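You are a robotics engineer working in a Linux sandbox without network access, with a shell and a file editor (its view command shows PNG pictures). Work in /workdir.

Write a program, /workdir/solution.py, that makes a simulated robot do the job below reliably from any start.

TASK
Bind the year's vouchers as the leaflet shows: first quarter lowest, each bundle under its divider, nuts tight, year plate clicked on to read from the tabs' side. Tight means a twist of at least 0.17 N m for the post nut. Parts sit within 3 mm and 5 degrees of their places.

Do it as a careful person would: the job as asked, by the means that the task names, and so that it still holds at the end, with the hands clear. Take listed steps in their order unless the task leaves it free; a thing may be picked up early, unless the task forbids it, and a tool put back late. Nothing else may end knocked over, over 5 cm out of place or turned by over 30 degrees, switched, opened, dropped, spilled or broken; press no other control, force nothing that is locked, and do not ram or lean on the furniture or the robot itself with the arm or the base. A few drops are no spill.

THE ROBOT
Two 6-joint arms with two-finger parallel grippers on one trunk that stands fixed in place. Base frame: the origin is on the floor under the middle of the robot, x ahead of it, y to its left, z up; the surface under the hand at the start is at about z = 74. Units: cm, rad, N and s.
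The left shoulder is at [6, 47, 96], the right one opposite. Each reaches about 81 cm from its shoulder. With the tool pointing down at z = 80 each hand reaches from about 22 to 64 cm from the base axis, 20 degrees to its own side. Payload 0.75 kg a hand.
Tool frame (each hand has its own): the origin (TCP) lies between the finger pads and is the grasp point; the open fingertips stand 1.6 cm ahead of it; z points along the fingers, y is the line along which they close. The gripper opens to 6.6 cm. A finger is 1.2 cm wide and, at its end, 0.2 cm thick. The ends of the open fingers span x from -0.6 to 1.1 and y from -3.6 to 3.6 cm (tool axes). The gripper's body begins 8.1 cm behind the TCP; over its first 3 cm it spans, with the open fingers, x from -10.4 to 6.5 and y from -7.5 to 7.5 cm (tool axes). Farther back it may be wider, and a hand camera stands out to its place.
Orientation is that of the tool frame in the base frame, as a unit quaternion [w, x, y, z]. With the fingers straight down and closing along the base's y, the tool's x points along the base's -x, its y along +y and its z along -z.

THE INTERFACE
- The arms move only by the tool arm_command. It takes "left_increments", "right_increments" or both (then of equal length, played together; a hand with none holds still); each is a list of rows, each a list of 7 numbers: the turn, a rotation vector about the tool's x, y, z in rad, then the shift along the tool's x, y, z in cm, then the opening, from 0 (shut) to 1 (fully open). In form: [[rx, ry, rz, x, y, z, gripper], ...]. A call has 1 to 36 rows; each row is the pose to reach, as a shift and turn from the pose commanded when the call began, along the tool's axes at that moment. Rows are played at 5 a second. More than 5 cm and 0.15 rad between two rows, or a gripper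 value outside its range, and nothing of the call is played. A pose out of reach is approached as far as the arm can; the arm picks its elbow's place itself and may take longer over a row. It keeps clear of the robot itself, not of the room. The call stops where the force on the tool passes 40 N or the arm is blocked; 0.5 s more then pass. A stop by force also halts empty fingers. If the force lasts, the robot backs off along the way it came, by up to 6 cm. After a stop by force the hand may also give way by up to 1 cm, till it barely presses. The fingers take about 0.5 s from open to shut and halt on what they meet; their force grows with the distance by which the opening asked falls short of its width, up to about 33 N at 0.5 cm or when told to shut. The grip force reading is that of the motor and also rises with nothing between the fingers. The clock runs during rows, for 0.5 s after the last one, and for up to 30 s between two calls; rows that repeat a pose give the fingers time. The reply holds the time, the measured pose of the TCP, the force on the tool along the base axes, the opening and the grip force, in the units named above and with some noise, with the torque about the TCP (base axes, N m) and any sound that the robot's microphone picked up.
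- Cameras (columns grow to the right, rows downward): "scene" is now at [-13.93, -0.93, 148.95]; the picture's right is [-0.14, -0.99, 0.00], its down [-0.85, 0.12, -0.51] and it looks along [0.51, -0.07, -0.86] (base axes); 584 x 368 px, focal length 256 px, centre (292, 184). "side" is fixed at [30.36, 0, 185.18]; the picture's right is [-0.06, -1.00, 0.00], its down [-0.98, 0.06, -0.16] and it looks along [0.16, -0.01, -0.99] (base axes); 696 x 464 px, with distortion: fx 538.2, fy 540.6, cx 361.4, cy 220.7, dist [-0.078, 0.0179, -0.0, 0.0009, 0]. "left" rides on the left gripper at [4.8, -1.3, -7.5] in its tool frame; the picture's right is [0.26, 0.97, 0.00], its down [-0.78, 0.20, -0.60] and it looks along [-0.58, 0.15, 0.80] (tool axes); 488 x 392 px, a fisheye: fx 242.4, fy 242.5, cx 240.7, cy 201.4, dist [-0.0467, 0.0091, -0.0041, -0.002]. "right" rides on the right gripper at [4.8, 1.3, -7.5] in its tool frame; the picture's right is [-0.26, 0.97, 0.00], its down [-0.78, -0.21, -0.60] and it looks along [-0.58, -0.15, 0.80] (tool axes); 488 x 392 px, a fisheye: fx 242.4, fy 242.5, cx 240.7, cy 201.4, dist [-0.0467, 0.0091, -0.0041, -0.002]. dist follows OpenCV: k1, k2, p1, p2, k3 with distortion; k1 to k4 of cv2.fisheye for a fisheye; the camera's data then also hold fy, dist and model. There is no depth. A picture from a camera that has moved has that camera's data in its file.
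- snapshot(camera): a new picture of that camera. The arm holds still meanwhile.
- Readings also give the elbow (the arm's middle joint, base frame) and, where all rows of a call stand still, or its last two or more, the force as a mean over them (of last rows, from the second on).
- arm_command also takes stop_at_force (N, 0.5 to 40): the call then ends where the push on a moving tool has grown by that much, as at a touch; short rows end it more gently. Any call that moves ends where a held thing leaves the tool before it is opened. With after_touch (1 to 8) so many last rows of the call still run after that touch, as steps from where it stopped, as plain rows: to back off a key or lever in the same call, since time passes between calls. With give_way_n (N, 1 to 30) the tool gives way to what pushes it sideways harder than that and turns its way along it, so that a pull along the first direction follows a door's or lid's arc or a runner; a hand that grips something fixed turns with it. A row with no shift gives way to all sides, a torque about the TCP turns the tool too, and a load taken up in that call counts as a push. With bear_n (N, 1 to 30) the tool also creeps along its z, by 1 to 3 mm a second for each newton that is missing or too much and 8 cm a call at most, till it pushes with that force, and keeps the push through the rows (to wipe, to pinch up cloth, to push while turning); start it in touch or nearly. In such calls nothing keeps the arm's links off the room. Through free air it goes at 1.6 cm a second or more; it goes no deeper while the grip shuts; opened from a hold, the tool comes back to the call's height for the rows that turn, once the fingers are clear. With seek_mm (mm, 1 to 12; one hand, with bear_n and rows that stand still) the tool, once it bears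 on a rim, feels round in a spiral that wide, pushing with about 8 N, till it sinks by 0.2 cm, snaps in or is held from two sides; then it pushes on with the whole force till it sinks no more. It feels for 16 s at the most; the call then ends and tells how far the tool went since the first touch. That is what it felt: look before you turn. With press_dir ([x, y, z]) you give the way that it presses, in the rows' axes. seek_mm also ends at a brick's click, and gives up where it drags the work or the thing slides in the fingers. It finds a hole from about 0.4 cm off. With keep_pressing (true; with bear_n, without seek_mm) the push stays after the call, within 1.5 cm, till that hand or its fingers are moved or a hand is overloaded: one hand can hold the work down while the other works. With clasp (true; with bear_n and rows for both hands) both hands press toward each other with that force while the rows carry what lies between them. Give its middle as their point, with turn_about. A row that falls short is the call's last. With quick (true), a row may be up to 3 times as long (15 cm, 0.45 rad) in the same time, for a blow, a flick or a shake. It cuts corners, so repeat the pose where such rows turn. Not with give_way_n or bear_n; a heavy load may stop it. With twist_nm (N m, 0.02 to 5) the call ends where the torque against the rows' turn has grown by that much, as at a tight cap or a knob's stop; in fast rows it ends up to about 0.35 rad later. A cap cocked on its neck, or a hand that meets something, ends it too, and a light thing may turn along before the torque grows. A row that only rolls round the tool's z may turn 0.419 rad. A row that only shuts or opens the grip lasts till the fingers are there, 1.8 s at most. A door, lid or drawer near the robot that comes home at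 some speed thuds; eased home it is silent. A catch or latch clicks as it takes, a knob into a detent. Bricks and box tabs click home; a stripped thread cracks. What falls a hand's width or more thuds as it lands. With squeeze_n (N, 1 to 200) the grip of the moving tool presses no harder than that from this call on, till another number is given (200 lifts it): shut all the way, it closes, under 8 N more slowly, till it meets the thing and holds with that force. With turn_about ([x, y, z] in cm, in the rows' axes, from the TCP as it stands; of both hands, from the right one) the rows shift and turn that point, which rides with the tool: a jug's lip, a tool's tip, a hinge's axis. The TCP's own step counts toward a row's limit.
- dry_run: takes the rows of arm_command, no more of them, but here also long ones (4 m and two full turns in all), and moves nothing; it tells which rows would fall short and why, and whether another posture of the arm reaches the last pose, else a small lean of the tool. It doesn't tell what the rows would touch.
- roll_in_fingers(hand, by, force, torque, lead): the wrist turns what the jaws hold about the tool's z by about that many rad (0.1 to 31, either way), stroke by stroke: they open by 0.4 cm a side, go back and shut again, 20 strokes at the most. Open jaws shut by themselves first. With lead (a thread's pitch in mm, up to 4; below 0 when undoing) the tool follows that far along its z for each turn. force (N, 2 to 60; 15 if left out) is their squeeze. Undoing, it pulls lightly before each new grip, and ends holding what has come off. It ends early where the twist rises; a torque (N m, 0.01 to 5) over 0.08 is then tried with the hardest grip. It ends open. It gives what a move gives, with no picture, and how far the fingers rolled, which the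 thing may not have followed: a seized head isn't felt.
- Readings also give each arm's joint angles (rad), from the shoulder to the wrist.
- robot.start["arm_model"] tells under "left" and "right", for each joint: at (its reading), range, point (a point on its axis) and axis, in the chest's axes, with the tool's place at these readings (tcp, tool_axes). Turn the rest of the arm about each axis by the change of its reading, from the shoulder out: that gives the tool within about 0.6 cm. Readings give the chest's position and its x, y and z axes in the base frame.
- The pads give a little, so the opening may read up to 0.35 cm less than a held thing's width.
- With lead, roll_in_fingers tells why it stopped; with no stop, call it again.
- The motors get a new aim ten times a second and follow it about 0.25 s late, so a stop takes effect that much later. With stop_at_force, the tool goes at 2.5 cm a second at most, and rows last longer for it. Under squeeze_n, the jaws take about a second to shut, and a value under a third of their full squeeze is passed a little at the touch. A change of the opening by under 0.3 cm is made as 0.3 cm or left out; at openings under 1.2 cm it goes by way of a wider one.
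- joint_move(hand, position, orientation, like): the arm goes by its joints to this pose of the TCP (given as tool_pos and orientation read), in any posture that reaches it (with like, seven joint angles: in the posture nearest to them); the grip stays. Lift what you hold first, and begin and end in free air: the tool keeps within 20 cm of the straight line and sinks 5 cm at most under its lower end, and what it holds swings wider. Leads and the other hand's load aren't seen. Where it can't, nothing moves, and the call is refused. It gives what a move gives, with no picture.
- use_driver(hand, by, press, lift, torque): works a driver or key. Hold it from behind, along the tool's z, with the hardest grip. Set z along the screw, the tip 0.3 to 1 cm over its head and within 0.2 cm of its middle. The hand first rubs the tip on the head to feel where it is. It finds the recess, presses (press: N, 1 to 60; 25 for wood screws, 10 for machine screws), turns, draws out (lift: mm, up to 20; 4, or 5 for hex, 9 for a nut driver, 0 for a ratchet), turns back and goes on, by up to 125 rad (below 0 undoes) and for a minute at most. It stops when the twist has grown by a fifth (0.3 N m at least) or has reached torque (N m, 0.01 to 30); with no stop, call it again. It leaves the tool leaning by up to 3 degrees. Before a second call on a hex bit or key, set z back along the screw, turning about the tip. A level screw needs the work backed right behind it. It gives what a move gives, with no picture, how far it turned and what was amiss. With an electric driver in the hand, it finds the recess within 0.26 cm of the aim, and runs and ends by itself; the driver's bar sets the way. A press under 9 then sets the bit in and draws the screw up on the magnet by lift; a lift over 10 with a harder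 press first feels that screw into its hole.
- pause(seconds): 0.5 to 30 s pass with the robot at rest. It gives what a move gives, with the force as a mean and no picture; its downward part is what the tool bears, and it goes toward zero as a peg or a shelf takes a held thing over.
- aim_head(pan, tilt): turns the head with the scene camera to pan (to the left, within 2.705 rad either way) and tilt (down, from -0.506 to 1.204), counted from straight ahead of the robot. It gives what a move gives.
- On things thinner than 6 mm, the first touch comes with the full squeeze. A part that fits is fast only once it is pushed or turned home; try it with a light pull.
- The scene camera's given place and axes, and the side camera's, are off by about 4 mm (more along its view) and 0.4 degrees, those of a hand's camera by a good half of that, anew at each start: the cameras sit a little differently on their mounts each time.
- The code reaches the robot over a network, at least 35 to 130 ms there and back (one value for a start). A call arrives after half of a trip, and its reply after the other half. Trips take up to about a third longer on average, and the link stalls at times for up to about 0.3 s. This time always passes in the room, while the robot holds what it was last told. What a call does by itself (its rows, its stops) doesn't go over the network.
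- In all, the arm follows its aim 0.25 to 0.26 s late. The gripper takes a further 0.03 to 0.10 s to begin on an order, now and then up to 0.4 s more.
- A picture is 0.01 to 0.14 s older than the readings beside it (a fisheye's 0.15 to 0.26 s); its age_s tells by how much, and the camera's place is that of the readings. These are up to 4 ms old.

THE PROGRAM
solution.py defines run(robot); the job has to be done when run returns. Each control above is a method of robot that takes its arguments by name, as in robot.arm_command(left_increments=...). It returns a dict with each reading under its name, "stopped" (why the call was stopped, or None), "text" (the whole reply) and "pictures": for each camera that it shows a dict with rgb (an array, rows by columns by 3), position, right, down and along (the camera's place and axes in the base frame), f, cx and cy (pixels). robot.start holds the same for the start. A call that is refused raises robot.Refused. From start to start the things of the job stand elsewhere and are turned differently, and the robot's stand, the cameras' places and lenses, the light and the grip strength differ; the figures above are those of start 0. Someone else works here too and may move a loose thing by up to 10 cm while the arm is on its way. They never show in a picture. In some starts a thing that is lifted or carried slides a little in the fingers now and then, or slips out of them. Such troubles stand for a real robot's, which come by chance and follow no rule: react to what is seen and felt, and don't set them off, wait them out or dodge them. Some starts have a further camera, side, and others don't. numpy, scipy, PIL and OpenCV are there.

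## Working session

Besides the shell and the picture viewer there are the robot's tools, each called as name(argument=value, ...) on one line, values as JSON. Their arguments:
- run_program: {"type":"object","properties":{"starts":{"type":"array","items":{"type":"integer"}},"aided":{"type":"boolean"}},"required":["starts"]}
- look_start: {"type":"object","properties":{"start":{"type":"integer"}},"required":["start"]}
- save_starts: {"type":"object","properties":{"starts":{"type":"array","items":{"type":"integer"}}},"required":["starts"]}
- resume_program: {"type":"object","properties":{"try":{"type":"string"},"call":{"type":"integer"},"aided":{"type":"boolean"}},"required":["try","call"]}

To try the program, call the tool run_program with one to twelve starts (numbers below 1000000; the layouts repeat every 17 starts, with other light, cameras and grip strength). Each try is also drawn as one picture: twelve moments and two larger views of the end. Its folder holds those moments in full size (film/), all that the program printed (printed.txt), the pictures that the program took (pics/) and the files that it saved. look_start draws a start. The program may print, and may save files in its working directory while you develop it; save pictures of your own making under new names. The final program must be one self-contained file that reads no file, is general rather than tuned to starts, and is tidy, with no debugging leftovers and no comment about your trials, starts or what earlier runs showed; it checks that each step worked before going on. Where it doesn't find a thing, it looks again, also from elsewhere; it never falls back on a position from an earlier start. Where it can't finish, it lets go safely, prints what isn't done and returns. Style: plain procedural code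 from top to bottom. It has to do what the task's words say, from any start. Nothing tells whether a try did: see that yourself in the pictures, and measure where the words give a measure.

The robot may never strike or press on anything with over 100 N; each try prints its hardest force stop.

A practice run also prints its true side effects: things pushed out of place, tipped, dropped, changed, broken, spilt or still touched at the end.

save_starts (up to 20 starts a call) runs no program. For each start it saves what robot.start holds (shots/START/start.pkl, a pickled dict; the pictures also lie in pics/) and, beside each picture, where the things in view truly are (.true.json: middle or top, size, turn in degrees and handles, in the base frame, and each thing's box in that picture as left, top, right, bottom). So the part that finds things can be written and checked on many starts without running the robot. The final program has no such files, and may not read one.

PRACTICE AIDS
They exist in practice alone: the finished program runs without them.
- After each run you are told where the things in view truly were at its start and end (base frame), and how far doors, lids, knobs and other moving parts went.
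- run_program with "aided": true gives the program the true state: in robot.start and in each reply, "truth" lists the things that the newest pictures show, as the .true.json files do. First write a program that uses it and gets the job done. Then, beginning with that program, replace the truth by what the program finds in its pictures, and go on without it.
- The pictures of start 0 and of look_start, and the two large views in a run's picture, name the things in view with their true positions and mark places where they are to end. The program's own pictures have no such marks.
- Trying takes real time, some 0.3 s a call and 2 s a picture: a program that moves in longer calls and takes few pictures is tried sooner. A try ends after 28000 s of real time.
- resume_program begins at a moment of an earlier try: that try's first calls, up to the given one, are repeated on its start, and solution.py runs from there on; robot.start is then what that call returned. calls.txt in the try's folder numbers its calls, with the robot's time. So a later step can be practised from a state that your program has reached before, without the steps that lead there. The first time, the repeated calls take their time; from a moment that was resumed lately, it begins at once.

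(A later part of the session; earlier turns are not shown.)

```bash
cd /workdir && cat src/50_plan.py src/60_handle.py
```

```text
# ---------------------------------------------------------------- planning

def hand_points(gap):
    """Points on the face of the gripper's body, on the camera and on the fingers."""
    points = [(x, y, -9.7) for x in np.linspace(-10.4, 6.5, 13) for y in np.linspace(-7.5, 7.5, 11) if abs(x) < 5 or abs(y) < 5]
    points += [(x, y, -9.0) for x in (4, 5, 6) for y in np.linspace(-2.4, 2.4, 5)]
    for back in np.arange(0, 9.7, 0.6):
        thick = np.interp(back, (0, 2.9, 3.0, 6.5), (0.23, 1.4, 2.3, 3.6))
        points += [(x, side * (gap / 2 + y), -back) for side in (1, -1) for y in (0, thick / 2, thick)
                   for x in np.linspace(TIP_FAR - 0.36 * back, TIP_NEAR + 0.22 * back, 2 + int(back / 1.5))]
    return np.array(points)


def gap_to_box(points, pose, low, high):
    """How far the points stay from a box that reaches from its pose down to the table."""
    local = apply(inv(pose), points)
    return np.c_[low - local[:, :2], local[:, :2] - high, local[:, 2]].max(1).min()


def gap_to_posts(points, back):
    return min(gap_to_box(points, back @ flat(*post, POST_HEIGHT), -0.7, 0.7) for post in POSTS)


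def room(points, ignore):
    """How far the points stay from the leaflet, the robot's stand, the card rests, the binder and the parts."""
    x, y, z = points.T
    gaps = [np.maximum(LEAFLET[0] - 2 + 0.2 * (z - TABLE) - x, np.abs(y - LEAFLET[1]) - LEAFLET_WIDTH / 2 - 1.5).min(),
            np.maximum(x - STAND_EDGE, z - STAND_TOP).min()]
    for name in set(PLACE) - set(ignore) - set(STACK):
        corners = corners_of(name)[:, :2]
        gaps.append(gap_to_box(points, PLACE[name], corners.min(0), corners.max(0)))
    if "rests" not in ignore:
        gaps += [gap_to_box(points, rest, -5, 5) for rest in RESTS]
    if "back" not in ignore:
        gaps += [gap_to_posts(points, PLACE["back"]), gap_to_box(points, PLACE["back"] @ flat(z=stack_height()), (-7.3, -4), (7.3, 3))]
    return min(gaps)


def footprint(name, margin):
    length, width, thick = SIZE[name]
    return np.array([(x, y, -thick) for x in np.linspace(-1, 1, int(length) + 4) * (length / 2 + margin * (0.6 if length > 5 else 1))
                     for y in np.linspace(-1, 1, int(width) + 4) * (width / 2 + margin)])


def free_room(name, pose, ignore=()):
    """How much room is left round a part, with space for the fingers, if it is put down there."""
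    return room(apply(raised(pose, -1), footprint(name, 2.2)), (name, *ignore))


def on_rest(name, pose):
    return pose[2, 3] - SIZE[name][2] > TABLE + 0.6


def grips(name, pose):
    """The ways to take a part: a cost, the hand's pose in the part's frame, and the width between the fingers."""
    length, width, thick = SIZE[name]
    depth = thick - 0.3 if "bundle" in name else {"back": 0.4, "cover": 0.6, "bar": 0.4, "plate": 0.6}.get(name, 0.7)
    depth = min(depth, thick + (0.05 if not on_rest(name, pose) else 0.25 if name in STRAYS else 1))
    offsets, yaws = (0,), (0, np.pi)
    if name in NUTS:
        depth, yaws = 0.9, np.arange(36) * np.pi / 18
    elif name == "plate":
        yaws = np.arange(4) * np.pi / 2
    elif "divider" in name:
        offsets = [x for x in (0, -1.1, 1.1, -2, 2, -5.9, 5.9) if abs(x - TAB_X[name.split()[0]]) > 2.7]
    else:
        offsets = (0, -1, 1, -2, 2) + (-3.5, 3.5) * ("bundle" in name) + (-5.9, 5.9) * (name == "cover")
    for lean in (0, 0.15, 0.3, 0.45, 0.6, 0.72):
        for yaw in yaws:
            across = abs(np.sin(yaw)) > 0.5 and name == "plate"
            for offset in offsets:
                middle = 0.0 if name in NUTS and lean == 0 else (TIP_NEAR + TIP_FAR) / 2
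                grip = flat(offset, 0, 0.48 * np.sin(lean) - depth, yaw) @ pointing_down(0, lean) @ flat(x=-middle)
                yield lean + 0.12 * abs(offset) + 0.2 * across, grip, length if across else width


def opening_for(width):
    return min(width + 1.8, FULL_OPENING)


def pickups(name, pose):
    """The grips with which a hand can take the part from this pose, the best first.

    A part that has fallen may lie on others, which the fingertips may then touch.
    """
    options, ignore = [], [name] + ["rests"] * int(on_rest(name, pose) and tilt_of(pose) < 0.05)
    for cost, grip, width in grips(name, pose):
        goal = pose @ grip
        for hand in HANDS:
            failures = sum(hand == other and apart(goal, tried)[0] < 2.5 and apart(goal, tried)[1] < 0.1 for other, tried in FAILED)
            if failures < 2 and reachable(hand, goal, 0.4) and reachable(hand, raised(goal, 3.5), 0.4):
                points = apply(raised(goal, 0.6 * (name in STRAYS)), hand_points(opening_for(width)))
                spare = min(room(points, ignore), gap_to_posts(points, pose) if name == "back" else 9)
                if spare > 0.05 and points[:, 2].min() > TABLE - 0.25:
                    strain = 0.02 * abs(joints_for(hand, goal)[5]) + 0.15 * max(overreach(hand, goal) + 1.5, 0)
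                    options.append((cost + max(0.6 - spare, 0) + strain + 0.5 * failures, hand, grip, width))
    return [option[1:] for option in sorted(options, key=lambda option: option[0])]


def can_place(hand, grip, goal):
    return reachable(hand, goal @ grip, 0.5) and reachable(hand, at_height(goal @ grip, CLEAR), 0.5)


def mounting_pose(name, hand, grip):
    """Where the part goes on the binder, turned to suit this grip if it may be."""
    yaws = np.arange(16) * np.pi / 8 if name in NUTS else (0, np.pi) if name == "bar" else (0,)
    return min([PLACE["back"] @ seat(name) @ flat(yaw=yaw) for yaw in yaws],
               key=lambda goal: abs(joints_for(hand, goal @ grip)[5]) - 9 * can_place(hand, grip, goal))


def can_mount(name, hand, grip):
    if np.arccos(-grip[2, 2]) > (0.05 if name in NUTS else 0.35 if name == "plate" else 0.65) or abs(grip[0, 3]) > 3.0:
        return False
    goal = mounting_pose(name, hand, grip)
    return can_place(hand, grip, goal) and (name not in LAYERS or gap_to_posts(apply(goal @ grip, hand_points(FULL_OPENING)), PLACE["back"]) > 0.3)


def table_places(hand, near, far):
    """Points on the table at such distances from a shoulder, away from the binder's place, each with its bearing."""
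    points = [np.array([x, y]) for x in range(26, 58, 3) for y in range(-60, 61, 3) if x > 42 or abs(y) > 20]
    return [(point, np.arctan2(*(point - SHOULDER[hand][:2])[::-1])) for point in points if near < norm(point - SHOULDER[hand][:2]) < far]


def staging_place(name, hand, grip, suits=lambda hand, grip: True):
    """A free place where this hand can put the part down so that a grip that suits can take it again."""
    thick, places = SIZE[name][2], []
    if resting_height(name) > REST + thick - 0.1:
        places += [(rest[0, 3] - 99, raised(rest, thick) @ flat(yaw=yaw), ["rests"]) for rest in RESTS for yaw in (0, np.pi)]
    for point, bearing in table_places(hand, 34, 58):
        cost = norm(point - PLACE[name][:2, 3]) + 3 * max(norm(point - SHOULDER[hand][:2]) - 54, 0)
        yaw = bearing - yaw_of(grip @ pointing_down())
        places += [(cost + 5 * abs(twist), flat(*point, TABLE + thick, yaw + twist), []) for twist in (0, -0.6, 0.6)]
    tried = 0
    for _, goal, ignore in sorted(places, key=lambda place: place[0]):
        if free_room(name, goal, ignore) > (-1.0 if ignore else 0.5) and can_place(hand, grip, goal):
            if room(apply(goal @ grip, hand_points(FULL_OPENING)), [name, *ignore]) > 0.3 and (tried := tried + 1) < 60:
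                if any(suits(*option[:2]) for option in pickups(name, goal)):
                    return goal
    return None


def end_grip(name):
    """A grip at a part's end, away from any tab, with the hand leaning out over that end."""
    length, _, thick = SIZE[name]
    yaw = np.pi * ("divider" in name and TAB_X[name.split()[0]] < 0)
    return flat(yaw=yaw) @ flat(1.0 - length / 2, 0, 0.3 - min(thick, 0.8)) @ pointing_down(0, 0.72) @ flat(x=-(TIP_NEAR + TIP_FAR) / 2)


def tipping(name, pose):
    """The hand's way as it raises one end of a part and tips it past the upright, over its other end."""
    grip, points, path = end_grip(name), hand_points(FULL_OPENING), []
    hinge = pose @ flat(yaw=yaw_of(grip @ pointing_down())) @ flat(SIZE[name][0] / 2, 0, -SIZE[name][2])
    for angle in np.linspace(0.07, 2.0, 26):
        step = hinge @ frame(turn(1, angle)) @ inv(hinge) @ pose @ grip
        path.append(raised(step, max(0.4 * angle, TABLE + 0.6 * angle - apply(step, points)[:, 2].min())))
    return path


def tipping_place(name, hand):
    """A free place where this hand has the room to tip a part over, or None."""
    places = [(norm(point - PLACE[name][:2, 3]), flat(*point, TABLE + SIZE[name][2], bearing + yaw))
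              for point, bearing in table_places(hand, 36, 50) for yaw in (1.5, -1.5, 1.64, -1.64)]
    for _, place in sorted(places, key=lambda place: place[0]):
        landing = place @ flat(yaw=yaw_of(end_grip(name) @ pointing_down())) @ flat(x=SIZE[name][0])
        if min(free_room(name, place), free_room(name, landing)) > 0.5 and abs(landing[1, 3]) < 58 and landing[0, 3] > 28:
            path = tipping(name, place)[::5]
            if all(reachable(hand, pose, 1) and room(apply(pose, hand_points(FULL_OPENING)), [name]) > 0.7 for pose in path):
                return place
    return None


def pressing_pose(name, hand, spot):
    """The most upright pose in which the shut fingertips bear on this spot of a part's top, or None."""
    for lean in (0.3, 0.45, 0.6, 0.75, 0.05):
        press = spot @ pointing_down(0, lean) @ flat(x=-TIP_NEAR)
        points = apply(raised(press, 0.5 * (name in STRAYS)), hand_points(0))
        if reachable(hand, raised(press, 2), 0.3) and min(room(points, [name]), gap_to_posts(points, PLACE["back"])) > 0.2:
            return press
    return None


def drags(name, suits):
    """Ways to slide a part to a handier place under the fingertips, the best first: the hand, its first and last pose, the shift."""
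    pose, options = PLACE[name], []
    needed = min(room(apply(pose, footprint(name, 0)), [name]), 0.3) - 0.05
    for hand in HANDS:
        outward = pose[:2, 3] - SHOULDER[hand][:2]
        spots = [flat(*apply(pose, (x, 0, 0)), np.arctan2(outward[1], outward[0]) + twist)
                 for x in (0, -1, 1, -2.5, 2.5, -4.5, 4.5) if abs(x) < SIZE[name][0] / 2 - 1 for twist in (0, -0.8, 0.8)]
        spot = next((spot for spot in spots if pressing_pose(name, hand, spot) is not None), None)
        for heading in () if spot is None else np.arange(20) * np.pi / 10:
            spare, gain = 1.0, 0
            for distance in np.arange(1.5, 17, 1.5):
                shift = flat(*(distance * turn(2, heading)[:, 0]))
                spare, end = min(spare, room(apply(shift @ pose, footprint(name, 0)), [name])), pressing_pose(name, hand, shift @ spot)
                radius = norm(outward + shift[:2, 3])
                if spare < needed or end is None or radius > max(norm(outward), 58):
                    break
                cost = 0.3 * distance + 1.5 * max(radius - 55, 0) * (gain < 2) - 25 * gain - 4 * min(spare, free_room(name, shift @ pose))
                options.append((cost, hand, pressing_pose(name, hand, spot), end, shift))
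                if gain == 2:
                    break
                ways = pickups(name, shift @ pose)
                gain = bool(ways) + any(suits(*option[:2]) for option in ways)
    return [option[1:] for option in sorted(options, key=lambda option: option[0])]


def binder_places():
    """Places for the binder that both hands reach pointing down, the best first, each with what lies in the way."""
    places = []
    for x in np.arange(26.5, 32, 1.5):
        for y in np.arange(-9, 8, 1.5):
            for slant in (0, -0.25, 0.25):
                pose = flat(x, y, TABLE + 0.4, np.pi / 2 + slant)
                if all(reachable(hand, flat(x, y + 2 * shift, 87) @ pointing_down(), 0.5) for hand in HANDS for shift in (-1, 1)):
                    if free_room("back", pose, PLACE) >= 0.2:
                        blockers = [name for name in PLACE if name != "back" and free_room("back", pose, set(PLACE) - {name}) < 0.2]
                        cost = sum(5 if on_rest(name, PLACE[name]) else 1 for name in blockers) + 0.01 * np.hypot(x - 29, y + 1) + 0.3 * abs(slant) - 0.1 * min(free_room("back", pose, blockers), 2)
                        places.append((cost, pose, blockers))
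    return [place[1:] for place in sorted(places, key=lambda place: place[0])]


def viewpoints(hand, hover, points):
    """Poses near the hover from which the camera looks steeply on these points, past the fingers and what they hold."""
    arm = ARM[hand]
    view = field_of_view(hand, arm["lens"])
    if "held" in arm:
        hide(view, hull_mask(view, inv(arm["mount"]) @ arm["held"], corners_of(arm["load"])))
    margin = cv2.distanceTransform(np.pad(view["open"][1:-1, 1:-1], 1).astype(np.uint8), cv2.DIST_L2, 3)
    shifts = np.array([(x, y, z) for x in np.arange(-14, 14.1) for y in np.arange(-14, 14.1) for z in (2, 3.5, 5, 7)])
    camera = hover @ arm["mount"]
    rays = points - camera[:3, 3] - shifts[:, None]
    spare = sample(margin, project(view, rays @ camera[:3, :3])).min(1)
    costs = 0.6 * norm(shifts, axis=1) + 14 * (norm(rays[..., :2], axis=2) / -rays[..., 2]).max(1) + 1.5 * np.maximum(18 - spare, 0)
    costs += 1.5 * np.maximum(STAND_EDGE + 9 - hover[0, 3] - shifts[:, 0], 0)
    chosen = []
    for index in np.argsort(costs):
        if len(chosen) == 4 or chosen and costs[index] > costs[chosen[0]] + 9:
            break
        if all(norm(shifts[index] - shifts[other]) > 2.9 for other in chosen) and reachable(hand, flat(*shifts[index]) @ hover, 0.6):
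            chosen.append(index)
    if not chosen:
        raise Trouble("the binder is out of reach")
    DBG[:] = [(*shifts[i], int(spare[i]), round(float((norm(rays[i, :, :2], axis=1) / -rays[i, :, 2]).max()), 2)) for i in chosen]
    return [flat(*shifts[index]) @ hover for index in chosen]

# ---------------------------------------------------------------- taking and putting down

def squeeze_for(name):
    return 10 if "divider" in name else 25


def holds(hand):
    return "held" in ARM[hand] and abs(ARM[hand]["gap"] - ARM[hand]["held gap"]) < 0.4


def check_hold(view, name):
    """Notes how the picture shows the part to sit in the fingers, and hides it in the picture."""
    arm = ARM[view["hand"]]
    if not holds(view["hand"]):
        raise Trouble(f"the {name} has left the fingers")
    expected = inv(arm["mount"]) @ arm["held"]
    slips = [flat(), flat(z=0.4), frame(turn(1, 0.2)), frame(turn(1, -0.2)), flat(x=0.6), flat(x=-0.6)]
    for guess in [inv(arm["mount"]) @ slip @ arm["held"] for slip in slips]:
        if name in NUTS:
            nut = fit_nut(view, guess, (0.03, 0.03, 0.001, 1, 1, 0.1))
            pose = nut["pose"] if nut["found"] > 0.5 else None
        elif name == "plate":
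            pose, likeness = fit_plate(view, guess, (0.03, 0.1, 0.1, 1, 1, 0.1))
            pose = pose if likeness > 0.65 else None
        else:
            sighting = fit_part(view, name, guess, slack=NARROW if name == "bar" else LOOSE)
            pose = sighting and sighting["pose"]
        if pose is not None:
            arm["held"] = arm["mount"] @ pose
            hide(view, hull_mask(view, pose, corners_of(name)))
            return apart(expected, pose)
    raise Trouble(f"the {name} does not sit in the fingers as it should")


def confirm_place(hand, name):
    """Looks at a part once more. False if it doesn't lie as it was thought to."""
    last, flipped, pose = PLACE[name], name in FLIPPED, sight(look(hand), name)
    if pose is None:
        locate(name)
        return False
    PLACE[name] = pose
    return apart(last, pose)[0] < 1.2 and (apart(last, pose)[1] < 0.15 or name in NUTS) and flipped == (name in FLIPPED)


def unjam(hand, name):
    """Turns a part level about its hole, if it hangs askew on a post."""
    pose = PLACE[name]
    for hole in holes_of(name) if name in LAYERS and tilt_of(pose) > 0.05 else ():
        hole = apply(MIRROR if name in FLIPPED else np.eye(4), (*hole, 0))
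        if norm(apply(inv(PLACE["back"]) @ pose, hole)[:2] - POSTS, axis=1).min() < 0.7:
            level = flat(*apply(pose, hole), yaw_of(pose)) @ flat(*-hole)
            return glide(hand, level @ inv(ARM[hand]["held"]))


def take(hand, name, grip, width):
    """Shuts the fingers on a part, after two looks at it. False if that has to be planned anew."""
    FAILED.append((hand, PLACE[name] @ grip))
    use(hand)
    travel(hand, aloft(hand, PLACE[name] @ grip))
    set_grip(hand, FULL_OPENING)
    if not confirm_place(hand, name):
        return False
    follow(hand, line(true_pose(hand), PLACE[name] @ flat(z=3.0) @ grip, 1.5))
    if not confirm_place(hand, name):
        return False
    if opening_for(width) < FULL_OPENING:
        set_grip(hand, opening_for(width))
    settle(hand, PLACE[name] @ flat(z=0.6 - grip[2, 3]) @ grip)
    lower(hand, PLACE[name] @ grip)
    gap = set_grip(hand, 0, squeeze_for(name))
    if not width - 0.6 < gap < width + 0.3:
        set_grip(hand, opening_for(width))
        raise Trouble(f"the fingers missed the {name}")
    ARM[hand].update({"load": name, "held": inv(true_pose(hand)) @ PLACE[name], "held gap": gap})
    FAILED.pop()
    forget_mark(name)
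    unjam(hand, name)
    return True


def let_go(hand):
    set_grip(hand, opening_for(ARM[hand]["gap"]))
    ARM[hand].pop("held", None)
    rise(hand)


def put_down(hand, name, goal):
    arm = ARM[hand]
    travel(hand, aloft(hand, goal @ inv(arm["held"])))
    try:
        check_hold(look(hand), name)
    except Trouble:
        if not holds(hand):
            raise
    pose = goal @ inv(arm["held"])
    pose = at_height(pose, max(pose[2, 3], TABLE + 0.1))
    follow(hand, line(true_pose(hand), raised(pose, 2.5), 1.5))
    settle(hand, raised(pose, 0.8), 0.25)
    lower(hand, pose)
    let_go(hand)
    PLACE[name] = goal


def bear_down(hand, path, force, **options):
    """Moves along these poses while pressing straight down."""
    down = true_pose(hand)[:3, :3].T @ (0, 0, -1)
    reply = follow(hand, path, bear_n=force, press_dir=down.tolist(), **options)
    lose_aim(hand)
    return reply


def drag(name, hand, start, end, shift):
    """Pulls a part over the table with the fingertips on its top."""
    use(hand)
    travel(hand, aloft(hand, start))
    set_grip(hand, FULL_OPENING)
    planned = PLACE[name]
    if not confirm_place(hand, name):
        return
    start, end = (flat(*(PLACE[name] - planned)[:3, 3]) @ pose for pose in (start, end))
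    set_grip(hand, 0, 10)
    follow(hand, line(true_pose(hand), raised(start, 3), 1.5))
    settle(hand, raised(start, 0.5), 0.25)
    forget_mark(name)
    lift = true_pose(hand)[2, 3] - start[2, 3]
    bear_down(hand, [raised(pose, lift) for pose in [start] * 7 + line(start, end, 0.65)], 3)
    PLACE[name] = shift @ PLACE[name]
    rise(hand)
    set_grip(hand, FULL_OPENING)
    confirm_place(hand, name)


def tip_over(hand, name):
    """Turns a part that lies upside down at a tipping place over one of its ends."""
    if not take(hand, name, end_grip(name), SIZE[name][1]):
        return
    path = tipping(name, PLACE[name])
    for start in range(0, len(path), 9):
        follow(hand, path[start:start + 9])
    PLACE[name] = levelled(path[-1] @ ARM[hand].pop("held"), TABLE + SIZE[name][2])
    set_grip(hand, FULL_OPENING)
    follow(hand, line(true_pose(hand), at_height(path[9], CLEAR + 4), 2))
    locate(name)


def fetch(name, suits):
    """Gets a part into a hand, right side up and in a grip that suits, if need be by way of other places. Returns the hand."""
    if name not in PLACE:
        locate(name, "cover" if name == "bar" else None)
    for _ in range(14):
        tipping_places = {hand: tipping_place(name, hand) for hand in HANDS if name in FLIPPED}

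        def will_do(hand, grip):
            if not tipping_places:
                return suits(hand, grip)
            return tipping_places[hand] is not None and can_place(hand, grip, tipping_places[hand])

        options = pickups(name, PLACE[name])
        choice = next(((option, None) for option in options if will_do(*option[:2])), None)
        choice = choice or next(((option, place) for option in options[:4]
                                 if (place := staging_place(name, *option[:2], will_do)) is not None), None)
        if choice is None:
            if not (ways := drags(name, will_do)):
                break
            drag(name, *ways[0])
            continue
        (hand, grip, width), place = choice
        if not take(hand, name, grip, width):
            continue
        if place is None and not tipping_places:
            return hand
        put_down(hand, name, tipping_places[hand] if place is None else place)
        if place is None:
            tip_over(hand, name)
    raise Trouble(f"the {name} can't be taken")
```

```bash
cd /workdir && cat src/70_mount.py src/75_finish.py src/80_run.py
```

```text
# ---------------------------------------------------------------- putting a part on the binder

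def set_out_binder(name):
    """Moves the binder's back to where both hands reach it pointing down."""
    goal, blockers = binder_places()[0]
    for blocker in blockers:
        hand = fetch(blocker, lambda hand, grip: staging_place(blocker, hand, grip) is not None)
        put_down(hand, blocker, staging_place(blocker, hand, inv(ARM[hand]["held"])))
    hand = fetch("back", lambda hand, grip: can_place(hand, grip, goal))
    put_down(hand, "back", goal)
    if not confirm_place(hand, "back"):
        raise Trouble("the binder is not where it was put")


def pegs_for(name):
    """The tips of the posts, or the ends of the stud, that a part goes over, in the back's frame."""
    if name == "plate":
        return np.array([(x, STUD_Y, seat("cover")[2, 3] + STUD_HEIGHT) for x, _ in holes_of(name)])
    return np.array([(*post, POST_HEIGHT) for post in ([POSTS[NUTS.index(name)]] if name in NUTS else POSTS)])


def hover_over_pegs(hand, name):
    """The hand's pose with the held part just over its pegs."""
    goal = mounting_pose(name, hand, inv(ARM[hand]["held"]))
    return at_height(goal, PLACE["back"][2, 3] + pegs_for(name)[0, 2] + SIZE[name][2] + 0.3) @ inv(ARM[hand]["held"])


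def holes_from_pegs(hand, name):
    """How far the held part's holes lie beside their pegs, and how deep the pegs reach into them."""
    holes = apply(inv(PLACE["back"]) @ true_pose(hand) @ ARM[hand]["held"], [(*hole, -SIZE[name][2]) for hole in holes_of(name)])
    offsets = holes[:, None] - pegs_for(name)
    return norm(offsets[..., :2], axis=2).min(1).max(), -offsets[..., 2].max() - GIVE * max(ARM[hand]["force"][2], 0)


def find_pegs(view, name):
    """The back's pose, measured on the pegs for this part. None if the picture doesn't show them."""
    if name != "plate":
        return find_posts(view, levelled(PLACE["back"]), pegs_for(name)[:, :2], stack_height())
    cover = find_stud(view, PLACE["back"] @ seat("cover"))
    return None if cover is None else cover @ inv(seat("cover"))


def aim_at_pegs(hand, name, rank):
    """Measures the pegs and the held part in one picture, and brings the part just over the pegs."""
    points = [(x, y, z) for x, y, top in pegs_for(name) for z in np.linspace(min(max(stack_height(), 3), top - 0.5), top, 4)]
    for rank in range(rank, rank + 4):
        poses = viewpoints(hand, hover_over_pegs(hand, name), apply(PLACE["back"], points))
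        travel(hand, poses[rank % len(poses)])
        view = look(hand)
        check_hold(view, name)
        back = find_pegs(view, name)
        note('pegs', name, rank, np.array(DBG), None if back is None else to_vector(inv(PLACE['back']) @ back)[2:] * [57, 10, 10, 10])
        if back is not None:
            PLACE["back"] = back
            break
        if (back := sight(view, "back")) is not None:
            PLACE["back"] = back
    else:
        raise Trouble(f"the place for the {name} can't be made out")
    follow(hand, line(true_pose(hand), raised(hover_over_pegs(hand, name), 2), 1.5))
    for _ in range(3):
        settle(hand, hover_over_pegs(hand, name), 0.07)
        slip, twist = check_hold(look(hand), name)
        note('hover', slip, twist, holes_from_pegs(hand, name)[0])
        if holes_from_pegs(hand, name)[0] < 0.11 and twist < 0.03:
            return


def goes_over_posts(hand, name):
    """Feels down from the hover. True if the holes sink well below the tips, without a push."""
    steps, enough = ((0.8, 0.3), 0.3) if name in NUTS else ((1.3, 0.6), 0.55)
    for step in steps:
        follow(hand, line(true_pose(hand), raised(true_pose(hand), -step), 0.4))
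        slip, twist = check_hold(look(hand), name)
        depth = holes_from_pegs(hand, name)[1]
        note('in', slip, twist, ARM[hand]['force'], depth)
        if depth > enough or ARM[hand]["force"][2] > 8 or slip + 3 * twist > 0.25:
            break
    return depth > enough


def thread(name):
    """Fetches a layer or a nut and gets it over the tips of its posts. Returns the hand that holds it."""
    hand = fetch(name, lambda hand, grip: can_mount(name, hand, grip))
    beside, depth = holes_from_pegs(hand, name)
    if name in LAYERS and beside < 0.7 and depth > 0.3:
        return hand
    for attempt in range(5):
        aim_at_pegs(hand, name, attempt)
        if goes_over_posts(hand, name):
            return hand
        rise(hand)
    raise Trouble(f"the {name} does not go over the posts")


def is_seated(view, name):
    """Whether the picture shows the layer in its place on the binder, whose place is then noted anew."""
    goal = PLACE["back"] @ seat(name)
    pose = sight_flat(view, name, goal, goal[:2, 3], 4)
    note('seated', name, None if pose is None else to_vector(inv(goal) @ pose) * [57, 57, 57, 10, 10, 10])
    if pose is None or name in FLIPPED or tilt_of(pose) > 0.05 or abs(pose[2, 3] - goal[2, 3]) > 0.35:
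        return False
    if name == "bar" and apart(goal, pose)[1] > np.pi / 2:
        pose = pose @ flat(yaw=np.pi)
    back = levelled(pose @ inv(seat(name)), PLACE["back"][2, 3])
    if not posts_fit(view, back):
        return False
    if name != "bar":
        PLACE["back"] = back
    return True


def add_layer(name):
    """Lowers a layer over the posts and lets it go on the stack."""
    hand = thread(name)
    arm = ARM[hand]
    end = mounting_pose(name, hand, inv(arm["held"])) @ inv(arm["held"])
    lower(hand, at_height(end, max(end[2, 3], PLACE["back"][2, 3] + stack_height() + 0.15)))
    note('down', arm['force'], to_vector(inv(end) @ true_pose(hand)) * [57, 57, 57, 10, 10, 10])
    let_go(hand)
    set_grip(hand, FULL_OPENING)
    if not is_seated(look(hand), name):
        raise Trouble(f"the {name} is not seen on the stack")


# ---------------------------------------------------------------- the nuts and the plate

def spin(hand, angle, **options):
    """Turns the wrist quickly. Returns the reply."""
    aim, count = ARM[hand]["aim"], int(abs(angle) / 0.4) + 1
    return play(hand, [aim + np.eye(6)[5] * angle * (i + 1) / count for i in range(count)], **options)


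def follow_binder(view, name):
    """Notes where the picture shows the binder, which may have turned about this nut's post. Returns that angle."""
    post, camera = PLACE["back"] @ seat(name), camera_pose(view)
    fits = [fit(view, inv(camera) @ post @ flat(yaw=yaw) @ inv(seat(name)) @ seat("cover"), outline("cover"),
                (14, 10, 10, 6, 4, 3, 2.5, 1.5), (0.002, 0.002, 0.2, 1, 1, 0.03)) for yaw in (0, -0.15, -0.3, -0.45)]
    best = max(fits, key=lambda one: one["found"] * one["seen"])
    DBG[:] = [best["found"], best["seen"]]
    if best["found"] > 0.65 and best["seen"] > 0.4:
        PLACE["back"] = levelled(camera @ best["pose"] @ inv(seat("cover")), PLACE["back"][2, 3])
    return yaw_of(inv(post) @ PLACE["back"])


def nut_on_post(view, name):
    """How far the picture shows the nut to stand over the bar, or None if it isn't on its post."""
    goal, camera = PLACE["back"] @ seat(name), camera_pose(view)
    shifts = [(0, 0)] + [0.35 * turn(2, angle)[:2, 0] for angle in np.arange(6) * np.pi / 3]
    fits = [fit_nut(view, inv(camera) @ goal @ flat(*shift, height), (0.002, 0.002, 0.001, 1, 1, 0.5)) for shift in shifts for height in (0.1, 0.6)]
    best = max(fits, key=lambda one: one["found"])
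    offset = (camera @ best["pose"] - goal)[:3, 3]
    DBG[:] = [best["found"], best["seen"], *offset]
    if best["found"] < 0.55 or norm(offset[:2]) > 1.0 or not -0.4 < offset[2] < 1.1:
        return None
    PLACE["back"] = flat(*offset[:2]) @ PLACE["back"]
    PLACE[name] = raised(PLACE["back"] @ seat(name), offset[2])
    return offset[2]


def over_bar(hand):
    """How high the fingertips are over the clamp bar."""
    return true_pose(hand)[2, 3] + 0.7 * GIVE * max(ARM[hand]["force"][2], 0) - PLACE["back"][2, 3] - stack_height()


def grip_nut(hand, name, wrist, inset):
    """Lifts the fingers off the nut, turns the wrist back to this angle, looks, and grips the nut anew.

    The inset is how far the nut lies from the wrist's axis toward the middle of the pads.
    """
    set_grip(hand, 4.6)
    ARM[hand].pop("held", None)
    follow(hand, line(true_pose(hand), raised(true_pose(hand), 2.7 - over_bar(hand)), 1.0))
    spin(hand, wrist - ARM[hand]["joints"][5])
    view = look(hand)
    follow_binder(view, name)
    if (height := nut_on_post(view, name)) is None:
        raise Trouble(f"the {name} is not seen on its post")
    goal = flat(*PLACE[name][:3, 3], yaw_of(true_pose(hand) @ pointing_down())) @ pointing_down() @ flat(-inset, 0, 0.9 + min(height, 0))
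    settle(hand, goal, 0.16)
    note('grip', np.array(DBG), to_vector(inv(goal) @ true_pose(hand))[3:] * 10, over_bar(hand))
    if abs(set_grip(hand, 0, 200) - SIZE[name][0]) > 0.35:
        raise Trouble(f"the fingers missed the {name}")
    return height


def run_down(hand, name):
    """Spins a nut down its post till it bears on the bar. Returns the twist that the wrist reads at idle."""
    idle = []
    for _ in range(14):
        height = grip_nut(hand, name, -2.7, 0.08)
        if height < 0.3 and len(idle) > 8:
            break
        reply = spin(hand, 5.4, bear_n=5, twist_nm=0.11)
        lose_aim(hand)
        note('fast', reply[hand + "_torque"][2], bool(reply["stopped"]), ARM[hand]['force'], over_bar(hand))
        if reply["stopped"] and height < 0.35:
            break
        idle += [] if reply["stopped"] else [reply[hand + "_torque"][2]]
    else:
        raise Trouble(f"the {name} does not run down its post")
    return np.median(idle) if len(idle) > 2 else 0.04


def tighten(hand, name, idle):
    """Turns a nut on in small steps till it is tight, pressing just so hard that the binder doesn't turn along."""
    press, reached = 5, 0.0
    for _ in range(5):
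        grip_nut(hand, name, -2.0, 0.27)
        twists = [0.0, 0.0]
        for _ in range(10):
            nut, start = PLACE["back"] @ seat(name), true_pose(hand)
            path = [nut @ flat(yaw=-0.1 * step) @ inv(nut) @ start for step in (1, 2, 3, 4)]
            reply = follow(hand, path, rest=3, bear_n=press)
            twists.append(reply[hand + "_torque"][2] - idle)
            lose_aim(hand)
            angle = follow_binder(look(hand), name)
            note('slow', press, twists[-1], ARM[hand]['force'], over_bar(hand), ARM[hand]['gap'], angle, np.array(DBG), [l for l in txt(reply) if 'allow' not in l], TRUTH.get('back', {}).get('yaw'), [t[2] for t in nuts_truth(_LOG[-1]['reply']) if t[0] == 'post n' and norm(np.array(t[1]) - nut[:3, 3]) < 3])
            if over_bar(hand) < 0.1 or ARM[hand]["gap"] < 2.22:
                break
            reached = max(reached, np.mean(twists[-2:]))
            if reached > 1.35 * TIGHT:
                return
            if angle < -0.07:
                press = min(press + 3, 14)
                break
        if reached > 1.15 * TIGHT and max(twists) < reached + 0.02:
            return
    if reached < 1.1 * TIGHT:
        raise Trouble(f"the {name} does not come tight")


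def hand_over(name):
    """Brings the nearer hand over a part's place on the binder, open and pointing down. Returns the hand."""
    place = (PLACE["back"] @ seat(name))[:2, 3]
    hand = min(HANDS, key=lambda hand: norm(place - SHOULDER[hand][:2]))
    use(hand)
    set_grip(hand, FULL_OPENING)
    travel(hand, overlook(hand, place, CLEAR + 1))
    return hand


def add_nut(name):
    """Sets a nut on its post, unless it is there, and screws it tight."""
    hand = hand_over(name) if on_binder(name) else thread(name)
    tighten(hand, name, run_down(hand, name))
    let_go(hand)


def set_on_stud(name):
    """Fetches the plate, feels its socket onto the stud and lets it go there."""
    hand = fetch(name, lambda hand, grip: can_mount(name, hand, grip))
    for attempt in range(4):
        aim_at_pegs(hand, name, attempt)
        set_grip(hand, 0, 200)
        follow(hand, line(true_pose(hand), raised(true_pose(hand), -0.5), 0.2))
        reply = bear_down(hand, [true_pose(hand)] * 3, 12, seek_mm=4)
        check_hold(look(hand), name)
        note('seek', txt(reply)[1:], ARM[hand]['force'], *holes_from_pegs(hand, name), tr('plate'))
        if holes_from_pegs(hand, name)[1] > 0.08 or snapped():
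            PLACE[name] = PLACE["back"] @ seat(name)
            return let_go(hand)
        rise(hand)
    raise Trouble(f"the {name} does not go onto the stud")


def snapped():
    return any("snap" in sound or "click" in sound for sound in HEARD)


def plate_in_place(hand, name):
    """Looks at the plate on the cover. Its pose, if it lies on the stud and reads from the tabs' side."""
    view, goal = look(hand), PLACE["back"] @ seat(name)
    pose = find_plate(view, goal[:2, 3], 3, goal[2, 3] + 0.1)
    note('plate', None if pose is None else to_vector(inv(goal) @ pose)[2:] * [57, 10, 10, 10], tr('plate'))
    if pose is None or apart(goal, pose)[0] > 1.0 or apart(goal, pose)[1] > 0.15:
        raise Trouble(f"the {name} is not seen on the stud")
    return pose


def add_plate(name):
    """Sets the plate on the stud, unless it is there, and presses it with the shut fingertips till it snaps."""
    if not on_binder(name):
        HEARD.clear()
        set_on_stud(name)
    hand = hand_over(name)
    plate = plate_in_place(hand, name)
    if not snapped():
        press = min([plate @ pointing_down(yaw) @ flat(x=-(TIP_NEAR + TIP_FAR) / 2) for yaw in np.arange(4) * np.pi / 2],
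                    key=lambda pose: abs(joints_for(hand, pose)[5]))
        travel(hand, aloft(hand, press))
        set_grip(hand, 0, 10)
        settle(hand, raised(press, 0.7), 0.12)
        for force in (8, 14, 20, 26, 30):
            if not snapped():
                bear_down(hand, [true_pose(hand)] * 8, force)
                note('press', force, HEARD, ARM[hand]['force'], tr('plate'))
        rise(hand)
        set_grip(hand, FULL_OPENING)
        plate_in_place(hand, name)
    if not snapped():
        raise Trouble(f"the {name} does not snap on")


# ---------------------------------------------------------------- the whole job

def free_hands():
    """Puts down what a hand still holds, opens the fingers and lifts them clear."""
    for hand in HANDS:
        arm = ARM[hand]
        if "held" in arm:
            name = arm["load"]
            STRAYS.add(name)
            PLACE[name] = levelled(true_pose(hand) @ arm["held"], resting_height(name))
            if holds(hand) and (place := staging_place(name, hand, inv(arm["held"]))) is not None:
                put_down(hand, name, place)
        set_grip(hand, max(opening_for(arm["gap"]), 3))
        arm.pop("held", None)
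        rise(hand)


def look_at_binder():
    """A picture of the whole binder with its posts, taken by the nearer hand."""
    back = PLACE["back"]
    hand = min(HANDS, key=lambda hand: norm(back[:2, 3] - SHOULDER[hand][:2]))
    use(hand)
    set_grip(hand, FULL_OPENING)
    points = np.vstack([[(*post, POST_HEIGHT) for post in POSTS], corners_of("back") + (0, 0, stack_height())])
    travel(hand, viewpoints(hand, overlook(hand, back[:2, 3], CLEAR), apply(back, points))[0])
    return look(hand)


def recover(name):
    """Clears up after a step that failed, and finds the binder and the part again. True if the part is in its place."""
    free_hands()
    STRAYS.add(name)
    if name != "back":
        view = look_at_binder()
        if name in LAYERS and is_seated(view, name):
            return True
        if name in NUTS:
            follow_binder(view, name)
            if nut_on_post(view, name) is not None:
                return False
        if (back := sight(view, "back")) is not None:
            PLACE["back"] = back
    locate(name)
    return False


def carry_out(step, name):
    """Does a step for a part, clearing up and trying again when it fails."""
    failure = None
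    for _ in range(7):
        try:
            if not (failure and recover(name)):
                step(name)
            return
        except Trouble as trouble:
            note('RECOVER', trouble)
            failure = trouble
    raise failure


def leave():
    """Lets go of what is held, and takes the hands clear of the work."""
    for tidy_up in (free_hands, free_hands, lambda: park("left"), lambda: park("right")):
        try:
            tidy_up()
        except (Trouble, ROBOT.Refused) as trouble:
            print(f"While clearing up: {trouble}")


def run(robot):
    wake(robot)
    steps = [(set_out_binder, "back"), *((add_layer, name) for name in LAYERS), *((add_nut, name) for name in NUTS), (add_plate, "plate")]
    try:
        survey()
        checkpoint('survey')
        for step, name in steps:
            carry_out(step, name)
            STACK.extend([name] * (name != "back"))
            STRAYS.discard(name)
            note('DONE', name, tr(name), tr('back'))
            checkpoint(name)
        print("The vouchers are bound: all layers are on, both nuts are tight and the plate has snapped on.")
    except Exception as trouble:
        note(_tb.format_exc())
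        print(f"Stopped: {trouble}. Not done: {', '.join(part for _, part in steps[1:] if part not in STACK)}.")
    leave()
```

```bash
cd /workdir/dev && cat logger.py full.py drop.py exp17.py ed.py nt.sh sh.py rp.py r2.py u1.py u5.py u6.py; ls /workdir; ls /workdir/tries 2>/dev/null | tail -20; nproc
```

```text
import pickle as _pk, time as _tm, traceback as _tb, copy as _cp
_NAME={'binder back':'back','binder cover':'cover','clamp bar':'bar','post nut':'nut','year plate':'plate',**{c+' voucher bundle':c+' bundle' for c in COLOURS},**{o+' quarter divider':c+' divider' for o,c in zip(('first','second','third','fourth'),COLOURS)}}
QUIET=set();_LOG=[];_NOTE=open('notes.txt','w');_T0=_tm.time();_N=[0];TRUTH={}
np.set_printoptions(precision=2,suppress=True,linewidth=200)
def note(*a):
    if a and a[0] in QUIET: return
    print('[%d]'%_N[0],*[round(float(x),3) if isinstance(x,(float,np.floating)) else x for x in a],file=_NOTE,flush=True)
def short(T): return np.r_[T[:3,3],np.degrees([yaw_of(T),tilt_of(T)])]
class Proxy:
    def __init__(s,r): s.r=r;s.start=r.start;s.Refused=r.Refused
    def __getattr__(s,n):
        f=getattr(s.r,n)
        def g(**k):
            try: rep=f(**k)
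            except s.r.Refused as e:
                note('REFUSED',n,str(e)[:300]);raise
            _N[0]+=1
            e={'n':_N[0],'real':_tm.time()-_T0,'call':n,'args':k,'reply':{a:b for a,b in rep.items() if a!='pictures'},'where':[f.name for f in _tb.extract_stack()[:-1]][-6:]}
            if n=='snapshot':
                p=dict(rep['pictures'][k['camera']]);p['rgb']=cv2.imencode('.png',p['rgb'])[1];e['pic']=p
                e['state']=_pk.dumps(({h:{k:v for k,v in a.items() if k!='lens'} for h,a in ARM.items()},PLACE,STACK,STRAYS,FLIPPED,RESTS,LEAFLET))
                for t in rep.get('truth',[]): TRUTH[_NAME.get(t['name'],t['name'])]=t
            if rep.get('stopped'): note('STOPPED',n,rep['stopped'])
            _LOG.append(e);return rep
        return g
def checkpoint(label):
    _pk.dump((_N[0],ARM,PLACE,STACK,MARKS,RESTS,LEAFLET,STRAYS,FLIPPED,LAYERS),open('ck_%s.pkl'%label.replace(' ','_'),'wb'));note('CHECKPOINT',label,'t=%d'%(_tm.time()-_T0))
def restore(path):
    n,a,p,s,m,r,l,*x=_pk.load(open(path,'rb'));x and (STRAYS.update(x[0]),FLIPPED.update(x[1]));LEAFLET[:]=l;_N[0]=n;ARM.update(a);PLACE.update(p);STACK[:]=s;MARKS[:]=m;RESTS[:]=r
def resume(robot,run,label):
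    global ROBOT
    ROBOT=robot;restore('/workdir/runs/%s/ck_%s.pkl'%(run,label))
def txt(r): return [l for l in r['text'].split('\n') if not l.startswith(('left_','right_','chest','head','time'))]
def nuts_truth(r): return [(t['name'][:6],t['centre'],t['yaw'],t['tilt']) for t in r.get('truth',[]) if 'nut' in t['name'] or 'back' in t['name'] or 'plate' in t['name']]
def logged(body,robot):
    try: body(Proxy(robot))
    except Exception: note(_tb.format_exc());print(_tb.format_exc()[-120:])
    note('END t=%d cpu=%d'%(_tm.time()-_T0,_tm.process_time()))
    _pk.dump(_LOG,open('log.pkl','wb'))
def tr(n):
    t=TRUTH.get(n);return t and (t['centre'],t['yaw'],t['tilt'])
def _wrap(fn,show):
    f=globals()[fn]
    def g(*a,**k):
        try: r=f(*a,**k)
        except Trouble as e: note(fn,'TROUBLE',e);raise
        note(fn,*show(r,*a));return r
    globals()[fn]=g
_wrap('take',lambda r,h,n,g,w:(h,n,'lean %.2f off %.1f'%(np.arccos(-g[2,2]),g[0,3]),r,ARM[h]['gap'],short(PLACE[n])))
_wrap('put_down',lambda r,h,n,g:(h,n,short(g)))
_wrap('drag',lambda r,n,h,a,b,s:(h,n,s[:2,3],short(PLACE[n])))
_wrap('locate',lambda r,n,*a:(n,short(PLACE[n]),'FLIPPED' if n in FLIPPED else '',tr(n)))
_wrap('tip_over',lambda r,h,n:(h,n))
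_run=run
def run(robot): logged(_run,robot)
# practice: the fingers are opened on purpose some calls into a carry
_DROP={'left':None}
_play=play
def play(hand,aims,rest=2,**o):
    arm=ARM[hand]
    if 'held' in arm and _DROP['left'] is not None and not any(f.name=='tip_over' for f in _tb.extract_stack()):
        _DROP['left']-=1
        if _DROP['left']<0:
            _DROP['left']=None;aims=list(aims);k=int(_RNG.integers(len(aims)))+1
            _play(hand,aims[:k],0,**o);arm['opening']=min(1.0,(arm['gap']+1)/6.6);_play(hand,[aims[k-1]],2)
            note('RELEASED',arm['load'],[f.name for f in _tb.extract_stack()][-4:-1],true_pose(hand)[:3,3]);checkpoint('drop '+arm['load'])
            raise Trouble('released on purpose')
    return _play(hand,aims,rest,**o)
def practice(names,step,chance=1.0):
    for name in names:
        _DROP['left']=int(_RNG.choice([0,1,1,2,2,3,4,5])) if _RNG.random()<chance else None
        carry_out(step,name);STACK.append(name);STRAYS.discard(name);note('DONE',name,tr(name),tr('back'));checkpoint(name)
def body(robot):
    global _RNG
    QUIET.update(['pegs','hover','in','down','seated'])
    wake(robot);survey();_RNG=np.random.default_rng(int(PLACE['back'][0,3]*100));checkpoint('survey')
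    carry_out(set_out_binder,'back');checkpoint('back')
    practice(LAYERS[:4],add_layer)
def run(robot): logged(body,robot)
def sub(f,a,b):
    s=open('/workdir/src/'+f).read();assert s.count(a)>=1,(f,a);open('/workdir/src/'+f,'w').write(s.replace(a,b))
def cut(f,a,b,new):
    s=open('/workdir/src/'+f).read();i=s.index(a);j=len(s) if b is None else s.index(b,i);open('/workdir/src/'+f,'w').write(s[:i]+new+s[j:])
#!/bin/bash
# nt.sh pattern [from-call]
for d in /workdir/runs/$1; do echo "== $(basename $d)"; grep '^\[' $d/notes.txt | awk -v a=${2:-0} '{n=substr($1,2)+0; if(n>=a)print}' | grep -v "${3:-XXXX}" | sed 's/np.float64//g; s/  */ /g; s/\[ /[/g; s/the right arm was stopped: //; s/the left arm was stopped: //; s/; the commanded pose is now the measured one//' | cut -c1-150; done
from rp import *
ims=[]
for a in sys.argv[2:]:
    pat,ns=a.split(':');L=loadlog(pat)
    for n in ns.split(','): ims.append(show(at(L,int(n)),float(sys.argv[1])))
sv('a',ims,min(len(ims),int(3.3/float(sys.argv[1]))))
from t1 import *
import glob
def loadlog(pat):
    d=sorted(glob.glob('/workdir/runs/'+pat))[-1]
    return pickle.load(open(d+'/log.pkl','rb'))
class Rep:
    def snapshot(s,camera): return {'pictures':{camera:s.p}}
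def at(L,n):
    e=next(e for e in L if e['n']==n and 'pic' in e)
    a,p,s,*x=pickle.loads(e['state']);STRAYS.clear();FLIPPED.clear()
    if len(x)>3: STRAYS.update(x[0]);FLIPPED.update(x[1]);RESTS[:]=x[2];LEAFLET[:]=x[3]
    ARM.update(a);PLACE.clear();PLACE.update(p);STACK[:]=s
    R=Rep();R.p=dict(e['pic']);R.p['rgb']=cv2.imdecode(R.p['rgb'],1);lib.ROBOT=R
    v=look(e['args']['camera']);v['truth']={NAME.get(t['name'],t['name']):t for t in e['reply'].get('truth',[])};v['n']=n
    return v
def pics(L): return [(e['n'],e['where'][-4:-1]) for e in L if 'pic' in e]
def show(v,sc=1): 
    im=np.ascontiguousarray((255*(v['rgb']/255)**.7).astype(np.uint8)[::-1,::-1]);im=cv2.resize(im,None,fx=sc,fy=sc,interpolation=cv2.INTER_AREA if sc<1 else cv2.INTER_CUBIC)
    cv2.putText(im,str(v['n']),(3,14),0,.5,(255,255,0),1);return im
from r1 import *
for s in range(17):
    setup(s);t0=time.time()
    RESTS[:]=[r for r in RESTS if apart(levelled(r,0),levelled(PLACE['bar'],0))[0]>1]
    pl=binder_places();goal=pl[0][0];out=[]
    def d(x): return '%s l%.2f o%.1f'%(x[0][0],np.arccos(-x[1][2,2]),x[1][0,3])
    for n in ['back']+LAYERS+list(NUTS)+['plate']:
        suits=(lambda h,g:can_place(h,g,goal)) if n=='back' else (lambda h,g:can_mount(n,h,g))
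        for k in range(4):
            o=pickups(n,PLACE[n]);o2=[x for x in o if suits(*x[:2])]
            if o2:
                if np.arccos(-o2[0][1][2,2])>.46: out.append(n+':'+d(o2[0]))
                break
            st=next(((x,g) for x in o[:3] if (g:=staging_place(n,x[0],x[1],suits)) is not None),None)
            if st: out.append(n+':stage '+d(st[0])+'>%.0f,%.0f'%tuple(st[1][:2,3]));PLACE[n]=st[1];continue
            dr=drags(n,suits)
            if not dr: out.append(n+':STUCK');break
            out.append(n+':drag %s %.1f'%(dr[0][0][0],norm(dr[0][3][:2,3])));PLACE[n]=dr[0][3]@PLACE[n]
        else: out.append(n+':LOOP')
        if n=="back": PLACE[n]=goal
        else: STACK.append(n)
    print(s,goal[:2,3],round(yaw_of(goal),2),pl[0][1],'%.0fs|'%(time.time()-t0),' | '.join(out).replace(' bundle','B').replace(' divider','D'))
from rp import *
C=[('029_start3',[(78,'red bundle'),(82,'red bundle'),(134,'blue divider'),(138,'blue divider'),(162,'blue bundle'),(166,'blue bundle'),(186,'cover'),(190,'cover')]),
('029_start6',[(99,'red bundle'),(103,'red bundle'),(162,'blue divider'),(166,'blue divider'),(189,'blue bundle'),(193,'blue bundle'),(218,'cover'),(222,'cover')]),
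('029_start9',[(87,'red bundle'),(91,'red bundle'),(159,'blue divider'),(163,'blue divider'),(188,'blue bundle'),(192,'blue bundle')])]
ims=[]
for pat,l in C:
    L=loadlog(pat)
    for n,name in l:
        v=at(L,n);STRAYS.clear();STRAYS.add(name);t0=time.time();s=hunt(v,name,middle_of(v),18);dt=time.time()-t0
        t=v['truth'][name];P=tumbled_places(v,name,middle_of(v),18)
        f=lambda T:np.r_[apply(T,(0,0,-SIZE[name][2]/2)),np.degrees([yaw_of(T),tilt_of(T)])].round(1)
        print(pat[4:],n,name,t['centre'],t['yaw'],t['tilt'],'|',s and (f(seen_pose(s)),bool(s['flipped']),round(float(s['found']),2),round(float(s['seen']),2)),np.array(DBG),'' if s else [f(p) for p in P[:2]],'%.1fs'%dt)
from rp import *
D=[]
for pat in ['027_start13','027_start22','027_start34','029_start3','029_start6','029_start9','030_start7','030_start14']:
    L=loadlog(pat)
    for i,e in enumerate(L):
        if 'pic' in e and e['where'][-2:]==['aim_at_pegs','look'] and 'travel' in L[i-1]['where']:
            v=at(L,e['n']);h=v['hand']
            if 'held' not in ARM[h] or 'back' not in v['truth'] or 'bar' in STACK: continue
            name=ARM[h].get('load')
            if name is None:
                P=true_pose(h,v['joints'])@ARM[h]['held'];name=min((n for n in v['truth'] if n in LAYERS),key=lambda n:norm(np.array(v['truth'][n]['centre'])-P[:3,3]))
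            try: check_hold(v,name)
            except Trouble: continue
            t=v['truth']['back'];v.pop('shades');v.pop('truth');v['picture'].pop('rgb',None);v['rgb']=v['rgb'].astype(np.uint8);v.pop('tones')
            D.append((pat,e['n'],v,pickle.dumps(ARM),PLACE['back'].copy(),list(STACK),t['centre'],t['yaw']))
pickle.dump(D,open('pegs.pkl','wb'));print(len(D))
from rp import *
D=pickle.load(open('pegs.pkl','rb'));out={}
for pat,n,v,a,b,s,c,yaw in D:
    ARM.update(pickle.loads(a));STACK[:]=s;v['rgb']=v['rgb'].astype(np.float32);r=[]
    for dy in (0,1.2,-1.2):
        g=levelled(b);g=g@flat(0,1.8)@flat(yaw=np.radians(yaw+dy)-yaw_of(g))@flat(0,-1.8)
        p=find_posts(v,g,POSTS,stack_height());r.append(np.nan if p is None else np.degrees(yaw_of(p))-yaw)
    out.setdefault(pat,[]).append('%d:%s'%(n,'%.1f'%r[0] if np.ptp(r)<.5 else '/'.join('%.1f'%x for x in r)))
for k,x in out.items(): print(k[4:],' '.join(x))
build.py
dev
lay.py
pics
runs
shots
solution.py
src
start0
2
```

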